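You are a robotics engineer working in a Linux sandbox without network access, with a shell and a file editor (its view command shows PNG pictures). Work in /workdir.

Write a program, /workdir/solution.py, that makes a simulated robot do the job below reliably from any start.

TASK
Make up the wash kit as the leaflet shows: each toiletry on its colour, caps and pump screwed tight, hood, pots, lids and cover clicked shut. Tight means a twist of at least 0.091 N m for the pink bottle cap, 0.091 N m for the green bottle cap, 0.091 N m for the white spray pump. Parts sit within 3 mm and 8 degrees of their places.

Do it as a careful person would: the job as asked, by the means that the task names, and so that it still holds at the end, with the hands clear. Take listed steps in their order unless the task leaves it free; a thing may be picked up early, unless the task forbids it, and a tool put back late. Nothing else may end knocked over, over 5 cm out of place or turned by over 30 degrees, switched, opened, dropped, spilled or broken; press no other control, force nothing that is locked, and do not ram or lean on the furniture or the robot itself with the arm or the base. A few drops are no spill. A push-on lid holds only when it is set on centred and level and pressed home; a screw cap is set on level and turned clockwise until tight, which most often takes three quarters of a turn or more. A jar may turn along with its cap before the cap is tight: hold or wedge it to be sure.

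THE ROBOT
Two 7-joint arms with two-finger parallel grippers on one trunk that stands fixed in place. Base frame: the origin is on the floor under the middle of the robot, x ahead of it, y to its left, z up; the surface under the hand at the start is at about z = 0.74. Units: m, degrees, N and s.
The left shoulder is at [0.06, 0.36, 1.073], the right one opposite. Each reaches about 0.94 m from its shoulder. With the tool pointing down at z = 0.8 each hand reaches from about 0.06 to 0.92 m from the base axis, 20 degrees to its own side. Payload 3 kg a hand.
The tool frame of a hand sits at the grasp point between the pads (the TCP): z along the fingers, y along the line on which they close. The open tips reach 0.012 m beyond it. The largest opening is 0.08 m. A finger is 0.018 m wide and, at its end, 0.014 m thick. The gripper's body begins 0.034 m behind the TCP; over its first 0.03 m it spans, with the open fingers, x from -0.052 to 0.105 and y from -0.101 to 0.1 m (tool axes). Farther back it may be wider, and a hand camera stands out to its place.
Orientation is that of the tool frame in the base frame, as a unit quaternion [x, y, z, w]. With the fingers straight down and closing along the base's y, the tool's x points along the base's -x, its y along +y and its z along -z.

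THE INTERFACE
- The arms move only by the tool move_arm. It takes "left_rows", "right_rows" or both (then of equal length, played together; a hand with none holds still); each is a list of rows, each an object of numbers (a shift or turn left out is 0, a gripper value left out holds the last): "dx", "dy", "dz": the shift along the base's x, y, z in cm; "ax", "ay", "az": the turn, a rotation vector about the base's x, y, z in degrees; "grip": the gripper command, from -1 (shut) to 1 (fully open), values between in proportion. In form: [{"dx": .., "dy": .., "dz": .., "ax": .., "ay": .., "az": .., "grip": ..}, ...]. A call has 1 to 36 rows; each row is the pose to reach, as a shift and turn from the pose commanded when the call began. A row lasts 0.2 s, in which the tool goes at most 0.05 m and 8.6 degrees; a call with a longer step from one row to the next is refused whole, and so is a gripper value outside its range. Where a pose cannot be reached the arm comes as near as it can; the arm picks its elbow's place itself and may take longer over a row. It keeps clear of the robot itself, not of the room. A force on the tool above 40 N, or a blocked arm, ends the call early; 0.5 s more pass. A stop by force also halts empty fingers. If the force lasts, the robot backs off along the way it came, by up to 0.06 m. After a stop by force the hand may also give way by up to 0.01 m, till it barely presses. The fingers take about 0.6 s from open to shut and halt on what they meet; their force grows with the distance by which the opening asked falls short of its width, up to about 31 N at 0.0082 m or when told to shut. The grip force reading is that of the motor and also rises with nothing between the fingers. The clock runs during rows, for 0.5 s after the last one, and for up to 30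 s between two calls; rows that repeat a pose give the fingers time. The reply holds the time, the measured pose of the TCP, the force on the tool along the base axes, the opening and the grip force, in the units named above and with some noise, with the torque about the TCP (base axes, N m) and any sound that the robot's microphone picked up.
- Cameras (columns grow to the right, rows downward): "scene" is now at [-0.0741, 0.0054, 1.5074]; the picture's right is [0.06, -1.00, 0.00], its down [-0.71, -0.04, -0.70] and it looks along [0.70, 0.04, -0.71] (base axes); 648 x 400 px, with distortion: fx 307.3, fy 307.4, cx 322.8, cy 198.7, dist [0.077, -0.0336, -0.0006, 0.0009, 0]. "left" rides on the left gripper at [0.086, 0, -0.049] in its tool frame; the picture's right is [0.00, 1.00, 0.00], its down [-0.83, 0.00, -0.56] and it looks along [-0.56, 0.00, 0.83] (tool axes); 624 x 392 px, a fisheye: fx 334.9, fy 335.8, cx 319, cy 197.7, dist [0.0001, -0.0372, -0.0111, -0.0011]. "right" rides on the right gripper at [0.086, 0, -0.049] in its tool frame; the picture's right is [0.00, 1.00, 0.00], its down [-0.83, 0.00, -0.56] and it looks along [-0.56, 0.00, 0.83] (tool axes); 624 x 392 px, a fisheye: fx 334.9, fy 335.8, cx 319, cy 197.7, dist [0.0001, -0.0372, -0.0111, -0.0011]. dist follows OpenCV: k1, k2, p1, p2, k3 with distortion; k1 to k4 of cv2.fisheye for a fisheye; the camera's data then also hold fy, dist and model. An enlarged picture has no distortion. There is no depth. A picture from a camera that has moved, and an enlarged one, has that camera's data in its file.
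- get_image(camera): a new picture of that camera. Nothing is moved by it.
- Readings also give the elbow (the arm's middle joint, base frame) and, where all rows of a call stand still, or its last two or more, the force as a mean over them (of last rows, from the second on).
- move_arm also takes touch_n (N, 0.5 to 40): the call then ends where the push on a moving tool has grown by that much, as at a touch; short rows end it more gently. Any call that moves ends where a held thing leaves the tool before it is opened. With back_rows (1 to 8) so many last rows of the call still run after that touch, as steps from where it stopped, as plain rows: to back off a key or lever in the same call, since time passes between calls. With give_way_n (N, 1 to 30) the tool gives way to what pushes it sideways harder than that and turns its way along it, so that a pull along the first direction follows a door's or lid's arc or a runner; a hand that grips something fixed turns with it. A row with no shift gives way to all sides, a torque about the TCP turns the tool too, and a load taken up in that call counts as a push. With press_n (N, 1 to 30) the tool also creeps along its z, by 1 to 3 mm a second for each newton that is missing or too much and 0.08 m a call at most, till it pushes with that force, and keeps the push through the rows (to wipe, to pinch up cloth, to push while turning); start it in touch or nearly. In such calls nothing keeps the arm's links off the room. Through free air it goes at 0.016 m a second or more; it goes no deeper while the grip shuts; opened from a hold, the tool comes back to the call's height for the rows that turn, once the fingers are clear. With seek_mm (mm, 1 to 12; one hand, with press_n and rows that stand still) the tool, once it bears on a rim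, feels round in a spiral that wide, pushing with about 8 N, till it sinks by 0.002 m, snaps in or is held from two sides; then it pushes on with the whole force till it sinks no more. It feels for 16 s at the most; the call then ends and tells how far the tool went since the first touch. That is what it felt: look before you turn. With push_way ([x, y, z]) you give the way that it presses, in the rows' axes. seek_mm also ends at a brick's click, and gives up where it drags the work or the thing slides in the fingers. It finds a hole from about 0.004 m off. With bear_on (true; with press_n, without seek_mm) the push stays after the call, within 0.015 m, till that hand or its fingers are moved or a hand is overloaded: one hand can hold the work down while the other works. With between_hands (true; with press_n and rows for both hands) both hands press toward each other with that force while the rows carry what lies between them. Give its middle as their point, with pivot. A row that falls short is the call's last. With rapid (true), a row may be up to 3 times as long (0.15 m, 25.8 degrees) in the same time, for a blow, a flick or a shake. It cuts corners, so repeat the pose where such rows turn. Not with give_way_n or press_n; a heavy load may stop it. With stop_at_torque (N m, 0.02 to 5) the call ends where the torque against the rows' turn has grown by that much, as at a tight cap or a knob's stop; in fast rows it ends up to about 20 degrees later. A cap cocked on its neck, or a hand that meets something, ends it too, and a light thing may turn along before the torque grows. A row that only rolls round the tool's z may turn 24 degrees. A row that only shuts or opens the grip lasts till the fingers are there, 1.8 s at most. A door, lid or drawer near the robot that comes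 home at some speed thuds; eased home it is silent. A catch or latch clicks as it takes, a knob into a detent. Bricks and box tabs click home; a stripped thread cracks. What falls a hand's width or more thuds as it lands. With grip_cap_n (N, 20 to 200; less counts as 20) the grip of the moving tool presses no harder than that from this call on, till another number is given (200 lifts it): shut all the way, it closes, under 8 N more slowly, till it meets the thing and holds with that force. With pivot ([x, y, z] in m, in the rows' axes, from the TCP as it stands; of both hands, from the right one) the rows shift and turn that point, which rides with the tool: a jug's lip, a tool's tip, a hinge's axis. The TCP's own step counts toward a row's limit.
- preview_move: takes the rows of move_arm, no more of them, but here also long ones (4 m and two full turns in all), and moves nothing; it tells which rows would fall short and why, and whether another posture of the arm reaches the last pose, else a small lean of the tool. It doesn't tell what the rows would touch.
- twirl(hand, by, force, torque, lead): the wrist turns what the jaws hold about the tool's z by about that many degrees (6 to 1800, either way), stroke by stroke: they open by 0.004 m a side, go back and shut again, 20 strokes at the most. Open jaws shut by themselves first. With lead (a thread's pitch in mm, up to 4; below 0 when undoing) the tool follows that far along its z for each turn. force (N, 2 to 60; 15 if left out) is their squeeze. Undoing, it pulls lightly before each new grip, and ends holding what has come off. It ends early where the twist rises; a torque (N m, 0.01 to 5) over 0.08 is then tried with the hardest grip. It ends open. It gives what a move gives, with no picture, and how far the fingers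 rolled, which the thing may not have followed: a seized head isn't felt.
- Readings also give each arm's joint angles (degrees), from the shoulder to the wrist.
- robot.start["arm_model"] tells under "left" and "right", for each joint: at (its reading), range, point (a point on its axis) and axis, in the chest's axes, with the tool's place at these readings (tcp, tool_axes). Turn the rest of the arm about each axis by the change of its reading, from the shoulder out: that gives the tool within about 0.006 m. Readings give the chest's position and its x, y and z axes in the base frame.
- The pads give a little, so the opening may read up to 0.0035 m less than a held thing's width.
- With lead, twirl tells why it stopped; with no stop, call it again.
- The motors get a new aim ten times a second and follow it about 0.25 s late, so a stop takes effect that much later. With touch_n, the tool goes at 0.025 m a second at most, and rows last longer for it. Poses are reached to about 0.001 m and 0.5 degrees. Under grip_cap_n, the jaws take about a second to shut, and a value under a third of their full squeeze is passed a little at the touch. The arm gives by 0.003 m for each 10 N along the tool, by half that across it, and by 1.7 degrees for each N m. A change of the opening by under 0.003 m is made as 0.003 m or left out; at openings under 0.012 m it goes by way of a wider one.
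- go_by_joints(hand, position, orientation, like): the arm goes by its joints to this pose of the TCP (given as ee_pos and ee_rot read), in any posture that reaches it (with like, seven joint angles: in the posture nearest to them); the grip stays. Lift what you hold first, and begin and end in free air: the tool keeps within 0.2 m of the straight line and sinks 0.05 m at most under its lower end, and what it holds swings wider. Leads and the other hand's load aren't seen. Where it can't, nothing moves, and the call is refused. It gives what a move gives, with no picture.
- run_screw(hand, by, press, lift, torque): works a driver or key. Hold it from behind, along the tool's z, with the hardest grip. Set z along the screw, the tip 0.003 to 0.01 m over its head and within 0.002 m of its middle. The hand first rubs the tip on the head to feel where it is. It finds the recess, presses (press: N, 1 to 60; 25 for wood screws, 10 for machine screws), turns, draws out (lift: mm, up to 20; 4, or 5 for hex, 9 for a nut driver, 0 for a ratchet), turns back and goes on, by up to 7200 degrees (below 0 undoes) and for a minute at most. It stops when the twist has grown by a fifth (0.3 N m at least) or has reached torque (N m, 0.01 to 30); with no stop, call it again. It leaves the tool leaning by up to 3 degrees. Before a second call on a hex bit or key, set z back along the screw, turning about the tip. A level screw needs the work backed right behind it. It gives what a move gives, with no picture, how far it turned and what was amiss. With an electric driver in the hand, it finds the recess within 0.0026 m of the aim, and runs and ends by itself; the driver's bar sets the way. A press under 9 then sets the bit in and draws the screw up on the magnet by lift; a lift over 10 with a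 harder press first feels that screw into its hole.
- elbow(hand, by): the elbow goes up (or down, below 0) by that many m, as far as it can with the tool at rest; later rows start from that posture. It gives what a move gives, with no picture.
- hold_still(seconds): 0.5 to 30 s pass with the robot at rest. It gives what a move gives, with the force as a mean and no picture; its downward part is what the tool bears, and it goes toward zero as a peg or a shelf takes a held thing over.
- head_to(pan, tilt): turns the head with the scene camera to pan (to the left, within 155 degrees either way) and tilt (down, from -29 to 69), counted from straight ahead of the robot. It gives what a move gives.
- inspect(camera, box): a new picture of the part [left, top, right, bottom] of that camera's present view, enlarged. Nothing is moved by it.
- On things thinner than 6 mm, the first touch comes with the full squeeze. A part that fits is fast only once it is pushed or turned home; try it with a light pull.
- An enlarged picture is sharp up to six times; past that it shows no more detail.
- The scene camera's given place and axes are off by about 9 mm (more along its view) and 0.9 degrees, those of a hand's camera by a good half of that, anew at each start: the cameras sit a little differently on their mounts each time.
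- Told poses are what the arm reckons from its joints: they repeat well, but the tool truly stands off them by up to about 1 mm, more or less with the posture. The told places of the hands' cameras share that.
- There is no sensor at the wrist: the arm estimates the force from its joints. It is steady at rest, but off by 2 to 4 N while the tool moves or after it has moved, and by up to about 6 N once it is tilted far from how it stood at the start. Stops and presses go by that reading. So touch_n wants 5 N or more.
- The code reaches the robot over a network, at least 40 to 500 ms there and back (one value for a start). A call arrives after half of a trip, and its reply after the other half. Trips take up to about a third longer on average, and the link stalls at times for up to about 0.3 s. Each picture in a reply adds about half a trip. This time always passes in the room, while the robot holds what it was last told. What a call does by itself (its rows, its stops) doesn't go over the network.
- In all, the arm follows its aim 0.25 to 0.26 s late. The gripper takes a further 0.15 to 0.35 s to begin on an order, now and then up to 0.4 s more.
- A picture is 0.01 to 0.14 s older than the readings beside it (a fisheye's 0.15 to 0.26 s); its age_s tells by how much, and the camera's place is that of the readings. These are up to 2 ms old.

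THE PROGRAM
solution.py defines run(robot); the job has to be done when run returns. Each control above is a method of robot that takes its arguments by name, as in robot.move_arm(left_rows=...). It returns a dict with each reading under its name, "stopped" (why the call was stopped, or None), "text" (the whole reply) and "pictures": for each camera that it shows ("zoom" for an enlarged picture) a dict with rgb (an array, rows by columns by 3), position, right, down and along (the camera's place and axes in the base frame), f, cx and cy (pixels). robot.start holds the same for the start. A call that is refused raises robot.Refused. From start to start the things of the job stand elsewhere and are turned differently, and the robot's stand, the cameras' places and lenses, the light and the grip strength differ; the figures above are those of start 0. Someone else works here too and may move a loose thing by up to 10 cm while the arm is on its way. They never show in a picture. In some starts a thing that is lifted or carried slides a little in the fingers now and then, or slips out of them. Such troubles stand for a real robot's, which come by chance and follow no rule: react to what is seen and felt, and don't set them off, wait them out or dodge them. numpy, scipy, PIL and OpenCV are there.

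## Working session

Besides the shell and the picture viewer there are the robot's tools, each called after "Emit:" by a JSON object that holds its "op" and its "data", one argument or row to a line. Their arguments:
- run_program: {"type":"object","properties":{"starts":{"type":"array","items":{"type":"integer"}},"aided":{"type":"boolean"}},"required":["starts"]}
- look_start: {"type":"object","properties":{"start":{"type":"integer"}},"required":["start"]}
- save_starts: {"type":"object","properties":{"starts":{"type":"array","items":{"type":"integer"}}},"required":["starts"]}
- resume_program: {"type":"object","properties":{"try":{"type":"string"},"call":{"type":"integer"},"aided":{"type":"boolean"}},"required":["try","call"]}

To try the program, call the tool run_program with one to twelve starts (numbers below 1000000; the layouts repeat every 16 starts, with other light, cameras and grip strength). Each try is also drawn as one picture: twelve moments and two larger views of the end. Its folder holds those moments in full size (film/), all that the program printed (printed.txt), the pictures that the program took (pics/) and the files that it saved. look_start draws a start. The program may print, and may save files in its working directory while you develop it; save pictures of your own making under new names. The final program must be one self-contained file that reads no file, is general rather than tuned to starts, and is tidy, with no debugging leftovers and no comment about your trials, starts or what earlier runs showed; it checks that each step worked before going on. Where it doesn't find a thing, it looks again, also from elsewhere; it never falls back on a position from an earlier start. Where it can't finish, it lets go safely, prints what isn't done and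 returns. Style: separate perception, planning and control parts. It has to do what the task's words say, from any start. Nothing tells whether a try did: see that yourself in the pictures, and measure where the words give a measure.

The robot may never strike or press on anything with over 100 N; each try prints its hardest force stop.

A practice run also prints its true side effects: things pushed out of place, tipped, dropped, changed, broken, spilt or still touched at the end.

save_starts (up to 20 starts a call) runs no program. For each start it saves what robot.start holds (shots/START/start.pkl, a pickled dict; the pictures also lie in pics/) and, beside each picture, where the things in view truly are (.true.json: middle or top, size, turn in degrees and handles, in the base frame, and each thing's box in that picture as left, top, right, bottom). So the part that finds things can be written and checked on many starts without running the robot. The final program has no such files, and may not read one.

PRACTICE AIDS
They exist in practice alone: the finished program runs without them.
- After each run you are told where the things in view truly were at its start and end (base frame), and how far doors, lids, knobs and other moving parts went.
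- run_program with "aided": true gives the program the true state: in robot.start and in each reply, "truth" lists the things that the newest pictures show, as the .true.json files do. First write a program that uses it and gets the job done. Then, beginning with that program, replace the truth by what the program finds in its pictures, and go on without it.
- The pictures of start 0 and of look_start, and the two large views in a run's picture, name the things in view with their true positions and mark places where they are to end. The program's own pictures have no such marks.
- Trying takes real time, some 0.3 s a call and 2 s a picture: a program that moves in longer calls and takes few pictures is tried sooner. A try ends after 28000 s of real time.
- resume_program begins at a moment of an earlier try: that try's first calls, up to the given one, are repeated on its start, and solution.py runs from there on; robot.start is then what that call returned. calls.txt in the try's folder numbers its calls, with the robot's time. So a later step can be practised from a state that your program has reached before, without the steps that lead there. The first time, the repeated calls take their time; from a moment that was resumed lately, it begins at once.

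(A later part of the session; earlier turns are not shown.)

View /tmp/sheet.png

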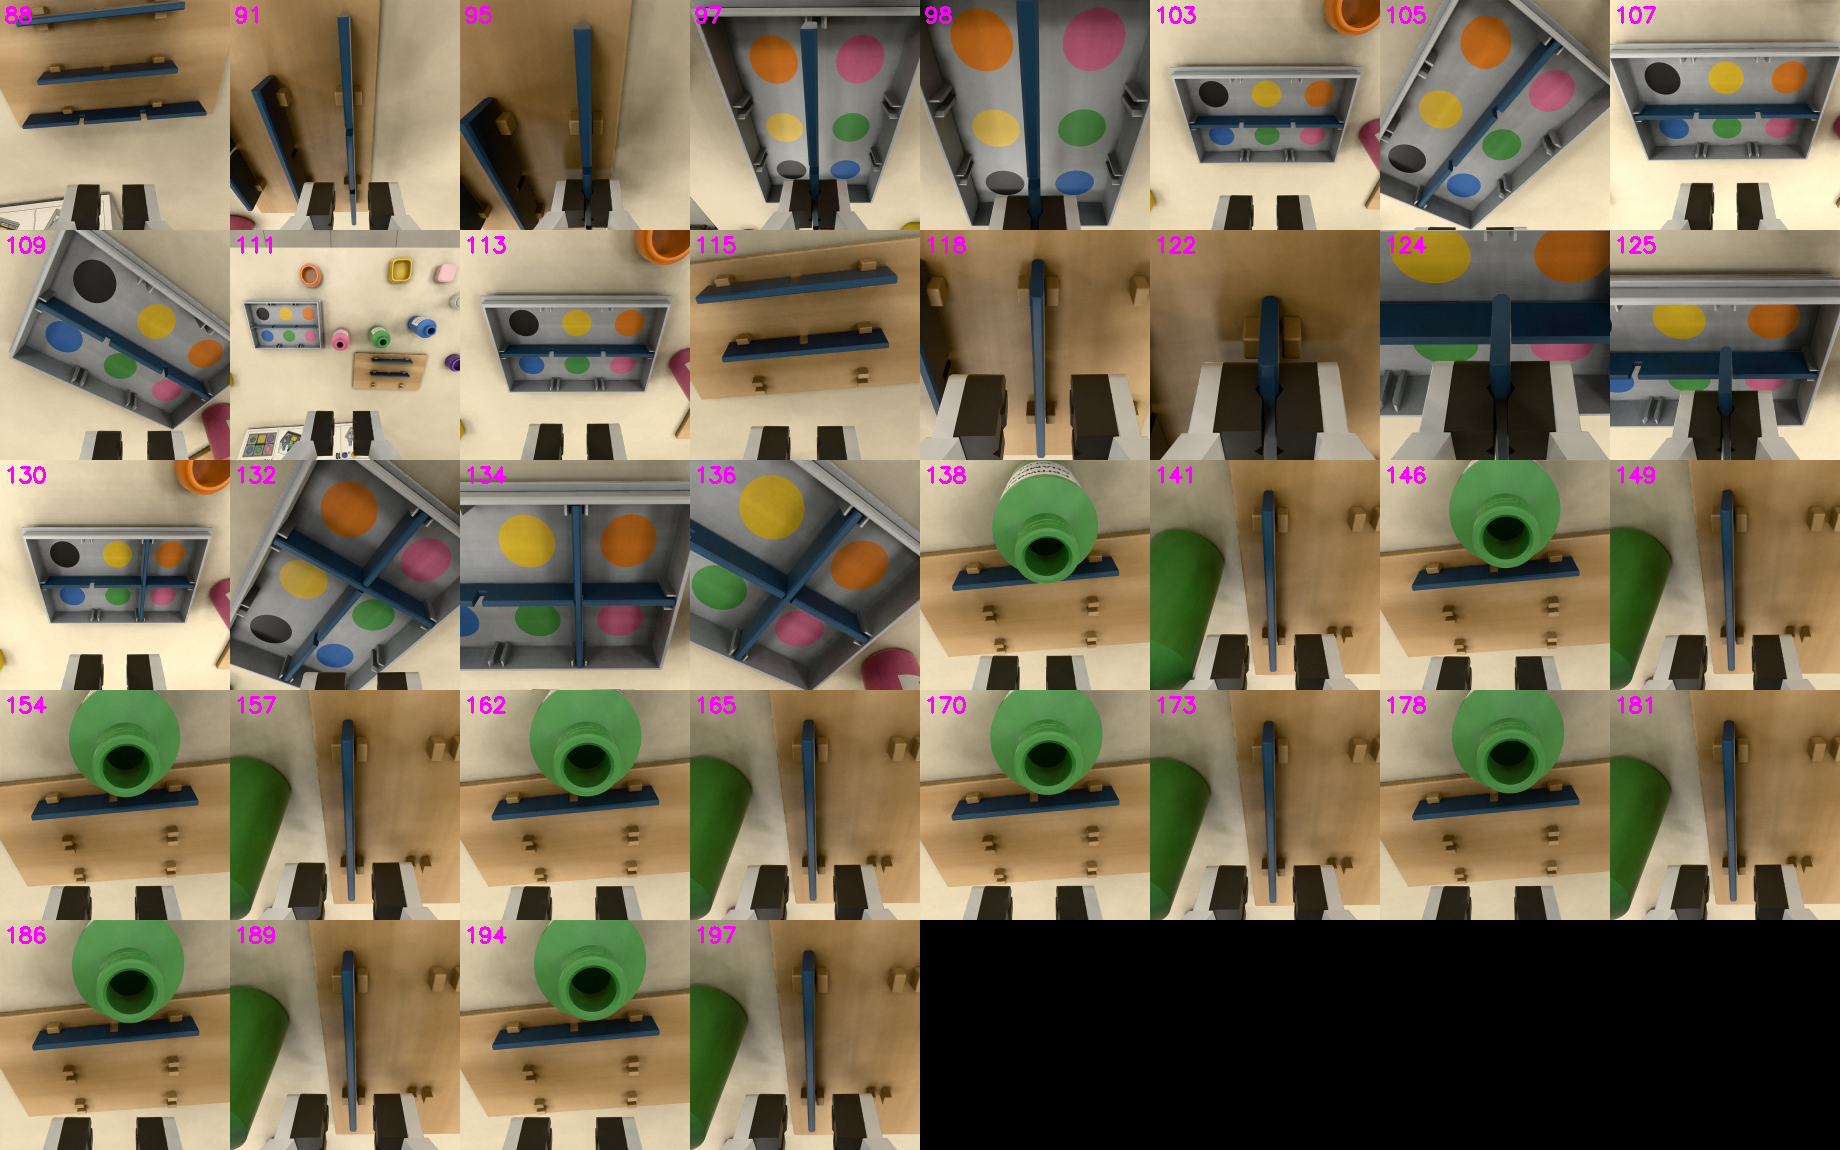

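View /tmp/ends.png

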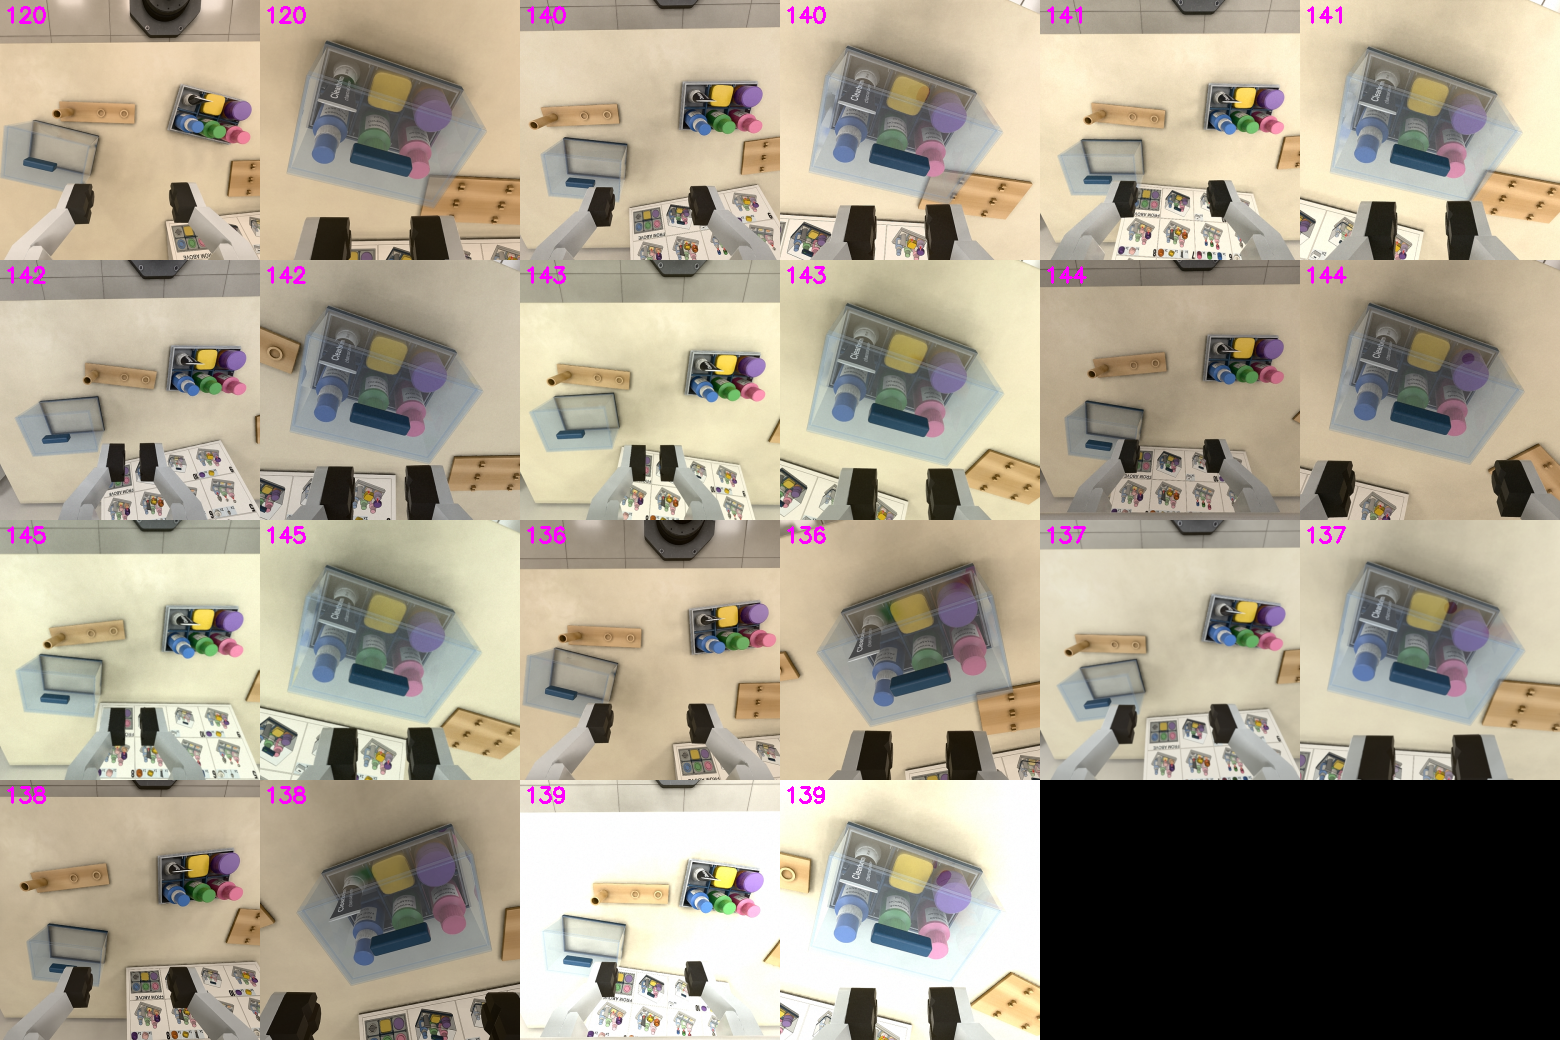

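```bash
cd /workdir; ls; wc -l src/*.py solution.py; cmp solution.py dev/final_c.py && echo same
```

```text
__pycache__
build.sh
dev
mk.sh
pics
runs
shots
solution.py
src
src_v1
src_v2
src_v3
src_v4
src_v5
src_v6
src_v7
start0
   120 src/0_head.py
   230 src/1_parts.py
   501 src/2_perception.py
   720 src/3_planning.py
   832 src/4_control.py
   289 src/5_job.py
  2646 solution.py
  5338 total
same
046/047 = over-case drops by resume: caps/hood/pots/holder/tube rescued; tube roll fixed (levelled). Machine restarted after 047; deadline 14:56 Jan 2
049: soap/ppot/lids over-case drops all rescued (seated hypothesis). 050 = OVER harness steps<=5 on 69-72
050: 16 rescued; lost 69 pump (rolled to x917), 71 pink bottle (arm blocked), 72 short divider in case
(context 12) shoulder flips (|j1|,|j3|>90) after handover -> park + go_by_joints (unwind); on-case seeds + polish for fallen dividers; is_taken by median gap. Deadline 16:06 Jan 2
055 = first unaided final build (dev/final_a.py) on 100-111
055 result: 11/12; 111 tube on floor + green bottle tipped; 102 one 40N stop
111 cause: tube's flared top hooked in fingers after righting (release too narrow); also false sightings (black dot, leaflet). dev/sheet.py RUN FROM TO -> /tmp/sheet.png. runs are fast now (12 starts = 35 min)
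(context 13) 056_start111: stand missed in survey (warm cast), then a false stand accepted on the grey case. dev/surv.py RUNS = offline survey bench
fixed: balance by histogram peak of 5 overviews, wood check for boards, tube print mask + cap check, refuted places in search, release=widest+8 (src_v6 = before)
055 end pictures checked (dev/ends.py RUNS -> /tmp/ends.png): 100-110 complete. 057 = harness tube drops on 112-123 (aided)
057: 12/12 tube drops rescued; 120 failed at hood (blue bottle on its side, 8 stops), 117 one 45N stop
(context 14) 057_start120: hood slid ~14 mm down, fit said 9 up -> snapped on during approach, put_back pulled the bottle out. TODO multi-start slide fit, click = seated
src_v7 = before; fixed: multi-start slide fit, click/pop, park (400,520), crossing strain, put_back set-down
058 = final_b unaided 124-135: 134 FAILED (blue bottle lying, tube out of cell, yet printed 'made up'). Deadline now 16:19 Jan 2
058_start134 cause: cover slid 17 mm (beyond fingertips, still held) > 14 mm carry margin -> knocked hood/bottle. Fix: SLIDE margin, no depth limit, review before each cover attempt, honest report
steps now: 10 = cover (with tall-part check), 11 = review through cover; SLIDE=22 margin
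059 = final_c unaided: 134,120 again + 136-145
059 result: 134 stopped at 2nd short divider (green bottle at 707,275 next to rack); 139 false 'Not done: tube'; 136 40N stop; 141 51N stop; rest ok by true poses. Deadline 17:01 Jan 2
```

```bash
cd /workdir; cat src/5_job.py
```

```text
# ======================================================================================
# The job
# ======================================================================================

class Job:
    """fastened: the parts that need no more pressing; silent: those of them that were not heard to click;
    amiss: whether a part was last seen off its place; shifting: the parts that are being set aside."""

    def __init__(self, robot):
        self.world = World()
        self.crew = Crew(robot, self.world)
        self.lookout = Lookout(self.crew)
        self.handler = Handler(self.crew, self.lookout)
        self.rack_home, self.done, self.amiss = None, [], {}
        self.fastened, self.silent, self.shifting = set(), set(), set()

    def persist(self, action, *arguments, attempts=8):
        """Does something; after trouble it frees the hand, finds what has gone astray, and tries again."""
        last = None
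        for _ in range(attempts):
            try:
                if last:
                    self.recover(last)
                return action(*arguments)
            except Trouble as trouble:
                note("TROUBLE", trouble, arm=self.crew.busy)
                last = trouble
        raise last

    def recover(self, trouble):
        world, arm, name = self.world, self.crew.busy, getattr(trouble, "name", None)
        if arm.grasp and isinstance(trouble, Missing) and name == arm.grasp.name:
            fallen = raised(arm.pose @ arm.grasp.pose, arm.table - (arm.pose @ arm.grasp.pose)[2, 3])
            self.handler.let_go(arm)
            if world.is_packed(name):
                return
            world.poses[name] = fallen
        elif arm.grasp:
            self.handler.put_back(arm)
        if isinstance(trouble, Missing):
            self.lookout.search("case" if name in self.done else name)
        elif isinstance(trouble, Blocked):
            self.make_way(name, trouble.parts, trouble.room)

    def make_way(self, name, parts, room):
        """Moves the parts that hinder the taking of one, or else that one itself. The cover is the last to be moved."""
        world, awkward = self.world, "cover" in parts or not parts
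        low = world.has_fallen(name) or name in world.loose() and SHAPES[name].height < 30
        if awkward and name in set(world.loose()) - self.shifting:
            return self.clear_away(name, [])
        if parts and not (awkward and world.has_fallen(name)):
            try:
                for part in parts:
                    self.clear_away(part, room)
                return
            except Trouble:
                if self.crew.busy.grasp or not low:
                    raise
        if low and not self.handler.lift_out(name):
            if world.is_askew_on_seat(name):
                self.handler.press_home(self.crew.busy, name, world.poses[name], PUSHES[:1])
            else:
                self.handler.draw_clear(name)

    def clear_away(self, name, keep_free):
        """Sets a part aside, unless that is what has led here."""
        if name not in self.shifting:
            self.shifting.add(name)
            try:
                self.persist(self.set_aside, name, keep_free, attempts=4)
            finally:
                self.shifting.remove(name)

    def set_aside(self, name, keep_free):
        """Moves a loose part to a free spot in easy reach."""
        world, shape = self.world, SHAPES[name]
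        self.stand_up(name)
        self.lookout.look_over(self.crew.arm_for(world.poses[name][1, 3]), world.poses[name], world.poses[name])
        arm = self.crew.arm_for(world.poses[name][1, 3])
        self.lookout.measure(arm, name)
        spots = free_spots(arm.reach, shape, world.standing(name, arm.table), [*world.footprints(name).values(), *keep_free])
        spots = [spot for spot in spots if offset(spot, world.poses[name]) > 20]
        if not spots:
            raise Trouble(f"there is no free spot for the {name}")
        goal = next((spot for spot in spots if self.handler.transfers(arm, name, spot, table_holds(shape), shape.symmetry)), spots[0])
        way = self.handler.choose(arm, name, goal, table_holds(shape), shape.symmetry)
        note("set aside", name, world.poses[name], goal)
        self.handler.take(arm, name, way)
        goal = goal @ upright(yaw=way.spins[1])
        self.handler.carry(arm, goal, 0)
        self.handler.lower(arm, goal, 0)
        self.handler.let_go(arm)
        world.poses[name], world.bases[name] = goal, None

    def stand_up(self, name):
        """Sets a part that has fallen over on its foot again."""
        for _ in range(6):
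            if self.world.has_fallen(name):
                self.lookout.check_fallen(self.crew.arm_for(self.world.poses[name][1, 3]), name)
            if not self.world.is_lying(name):
                return
            self.handler.hand_over(name) if SHAPES[name] in DIVIDERS else self.handler.turn_over(name)
        raise Trouble(f"the {name} does not stay upright")

    def arrange(self):
        """Brings the case, and the long divider on its rack, within easy reach."""
        world, left = self.world, self.crew.left
        self.rack_home = world.poses["rack"]
        drawn = rack_goal(left.reach, self.rack_home, Obstacles(world.scenery, left.table))
        prints = world.footprints("case")
        loose = {name: prints[name] for name in world.loose() if name != "cover"}
        fixed = [prints["cover"], prints["stand"], prints["rack"]]
        goal = case_goal([arm.reach for arm in self.crew.arms], world.poses["case"], fixed, loose.values(), footprint(RACK, drawn))
        sweeps = [footprint(CASE, world.poses["case"], goal), footprint(RACK, self.rack_home, drawn)]
        note("arrange: case", world.poses["case"], "->", goal, "rack pull", offset(drawn, self.rack_home))
        for name, print_ in loose.items():
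            if min(floor_gap(print_, sweep) for sweep in sweeps) < 8:
                self.clear_away(name, sweeps)
        if goal is not world.poses["case"]:
            self.persist(self.move_case, goal)
        self.persist(self.move_rack, drawn)

    def move_case(self, goal):
        arm = self.crew.use(self.crew.left)
        self.lookout.measure(arm, "case")
        self.handler.drag(arm, "case", goal, WALL_HOLDS)
        self.world.put("case", goal)

    def move_rack(self, goal):
        """Draws the rack along by the divider that is nearest."""
        world = self.world
        if offset(goal, world.poses["rack"]) > 1:
            arm = self.crew.use(self.crew.left)
            nearest = min(world.riders("rack"), key=lambda name: apply(inverse(goal), world.poses[name][:3, 3])[1])
            self.lookout.measure(arm, nearest)
            end = goal @ inverse(world.poses["rack"]) @ world.poses[nearest]
            self.handler.drag(arm, nearest, end, RACK_HOLDS, world.riders("rack"))
            world.put("rack", goal)

    def pick_arm(self, name):
        """The arm that takes a part to its seat most easily."""
        def effort(arm):
            ways = self.handler.transfers(arm, name, self.world.aim(name), HOLDS[SHAPES[name]], SHAPES[name].symmetry)
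            return ways[0][0] + (arm is not self.crew.busy) if ways else 1000 - arm.reach.sign * self.world.poses[name][1, 3]

        return self.crew.use(min(self.crew.arms, key=effort))

    def mount(self, name):
        """Finds a part and what marks its seat, takes it there and fastens it."""
        world, handler, fitting, shape = self.world, self.handler, FITTINGS[name], SHAPES[name]
        mark = fitting.mark or fitting.base
        self.lookout.look_over(self.pick_arm(name), world.poses[name], world.seat(name))
        arm = self.pick_arm(name)
        self.lookout.measure(arm, mark)
        view = self.lookout.measure(arm, name)
        if world.is_lying(name):
            raise Trouble(f"the {name} has fallen over")
        if "bottle" in name:
            self.lookout.read_label(arm, name, view)
        way = handler.choose(arm, name, world.aim(name), HOLDS[shape], shape.symmetry)
        handler.take(arm, name, way)
        handler.carry(arm, world.aim(name) @ upright(yaw=way.spins[1]), fitting.entry)
        self.lookout.glance(arm, mark, world.seat(name)[:3, 3] if mark == "case" else None)
        goal = world.aim(name) @ upright(yaw=way.spins[1])
        try:
            tool = handler.lower(arm, goal, fitting.entry, fitting.rest, way.hold.drop)
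        except Trouble as trouble:
            if not way.hold.drop or not isinstance(trouble, Missing) and not fitting.fastening:
                raise
        world.poses[name], world.bases[name] = world.seat(name), fitting.base
        if fitting.fastening == "screw":
            handler.screw(arm, goal)
        elif fitting.fastening and not way.hold.drop:
            handler.push(arm, tool, PUSHES if fitting.fastening == "click" else PUSHES[:1])
        handler.let_go(arm)
        if arm.clicked or fitting.fastening not in ("click", "press"):
            self.fastened.add(name)

    def screw_down(self, name):
        """Screws tight a part that has been let go on its bottle."""
        world, arm, fitting = self.world, self.crew.use(self.crew.right), FITTINGS[name]
        self.lookout.measure(arm, fitting.base)
        sighting = self.lookout.examine(arm, name)
        if not (sighting and world.is_packed(name)):
            raise Missing(name)
        above = np.clip(sighting.pose[2, 3] - world.seat(name)[2, 3], 0, THREAD)
        world.poses[name] = raised(world.seat(name), above)
        self.handler.take(arm, name, self.handler.choose(arm, name, world.seat(name), HOLDS[SHAPES[name]], 0), fitting.base)
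        world.poses[name] = world.seat(name)
        self.handler.screw(arm, world.seat(name), (THREAD - above) * TURN_PER_MM)
        self.handler.let_go(arm)

    def press_down(self, name):
        """Presses home a part that has been let go on its seat."""
        arm, fitting = self.crew.busy, FITTINGS[name]
        clicks = fitting.fastening in ("click", "press")
        self.lookout.measure(arm, fitting.mark or name)
        lying = self.lookout.lie_of(arm, name) if fitting.mark else self.world.seat(name)
        if not self.handler.press_home(arm, name, lying, PUSHES if clicks else PUSHES[:1]) and clicks:
            self.silent.add(name)

    def true_up(self, name):
        """Looks whether a part is on its place, and moves it there with its stack if it is not."""
        world, arm, handle = self.world, self.crew.busy, FITTINGS[name].handle
        foot = world.foot(name)
        self.amiss[foot] = True
        for tries_left in range(3)[::-1]:
            view = self.lookout.measure(arm, name, "case")
            if "bottle" in foot and handle:
                self.lookout.read_label(arm, foot, view)
            pose, symmetry = world.poses[foot], SHAPES[foot].symmetry
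            wanted = world.seat(foot) @ (ROOM_FOR_SOAP_LID if name == "purple pot" else np.eye(4))
            askew = wrap(yaw_of(pose) - yaw_of(wanted), symmetry) if symmetry else 0.0
            note("  CHECK", name, (inverse(wanted) @ pose)[:2, 3], askew)
            self.amiss[foot] = name != "purple pot" and (offset(pose, wanted) > 3 or abs(askew) > 8)
            if not (handle and tries_left) or offset(pose, wanted) < (0.8 if name == "purple pot" else 1.3) and abs(askew) < 3.5:
                break
            self.handler.shift(arm, handle, (wanted - pose)[:2, 3], -askew)

    def check_slots(self, name):
        """Makes sure that both ends of a divider are down in their slots."""
        self.lookout.measure(self.crew.busy, "case")
        if not self.lookout.examine(self.crew.busy, name):
            raise Missing(name)
        if not self.world.is_packed(name):
            raise Trouble(f"the {name} is not in its slots")

    def pack(self, name):
        """Puts a part in its place. The rack goes back while there is still a divider to draw it by,
        and the tall parts are looked over before the cover has to pass them."""
        if self.world.riders("rack") == [name] and offset(self.world.poses["rack"], self.rack_home) > 10:
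            self.move_rack(self.rack_home)
        self.stand_up(name)
        if not self.world.is_packed(name):
            for tall in TALL_PARTS if name == "cover" else ():
                self.true_up(tall)
            self.mount(name)
        if SHAPES[name] in DIVIDERS:
            self.check_slots(name)
        else:
            if FITTINGS[name].rest and name not in self.fastened:
                self.screw_down(name) if FITTINGS[name].fastening == "screw" else self.press_down(name)
                self.fastened.add(name)
            self.true_up(name)
        self.done.append(name)

    def pack_all(self, names):
        """Packs the parts of a step of the leaflet. One that cannot be had yet is tried again after the others."""
        waiting = []
        for name in names:
            try:
                self.persist(self.pack, name)
            except Trouble:
                if self.crew.busy.grasp or name == names[-1] and not waiting:
                    raise
                waiting.append(name)
        for name in waiting:
            self.persist(self.pack, name)

    def review(self):
        """Looks through the cover whether the tall parts in the corners still stand."""
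        world, view = self.world, self.lookout.view_of(self.crew.busy, ["cover", "case"])
        for name in ("pink cap", "hood", "tube"):
            sighting = fit_shape([view], SHAPES[name], world.poses[name], standing(SHAPES[name], 2), 3, world.cloud("cover", name))
            note("  review", name, sighting.support)
            self.amiss[world.foot(name)] |= sighting.support < 0.25

    def steps(self):
        return [(self.lookout.survey,), (self.arrange,), *((self.pack_all, names) for names in LEAFLET), (self.review,)]

    def withdraw(self):
        """Frees the hand that worked last, and takes it clear."""
        arm = self.crew.busy
        if arm.grasp:
            self.handler.put_back(arm)
        arm.move(raised(arm.aim, 60), speed=100)
        self.crew.park(arm)


def run(robot):
    job = Job(robot)
    for steps in (job.steps(), [(job.withdraw,)]):
        try:
            for step, *arguments in steps:
                step(*arguments)
        except Exception as trouble:
            print(f"Stopped: {trouble}.")
    left = [name for name in FITTINGS if name not in job.done or name in job.silent or job.amiss.get(name)]
    print(f"Not done: {', '.join(left)}." if left else "The wash kit is made up.")
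```

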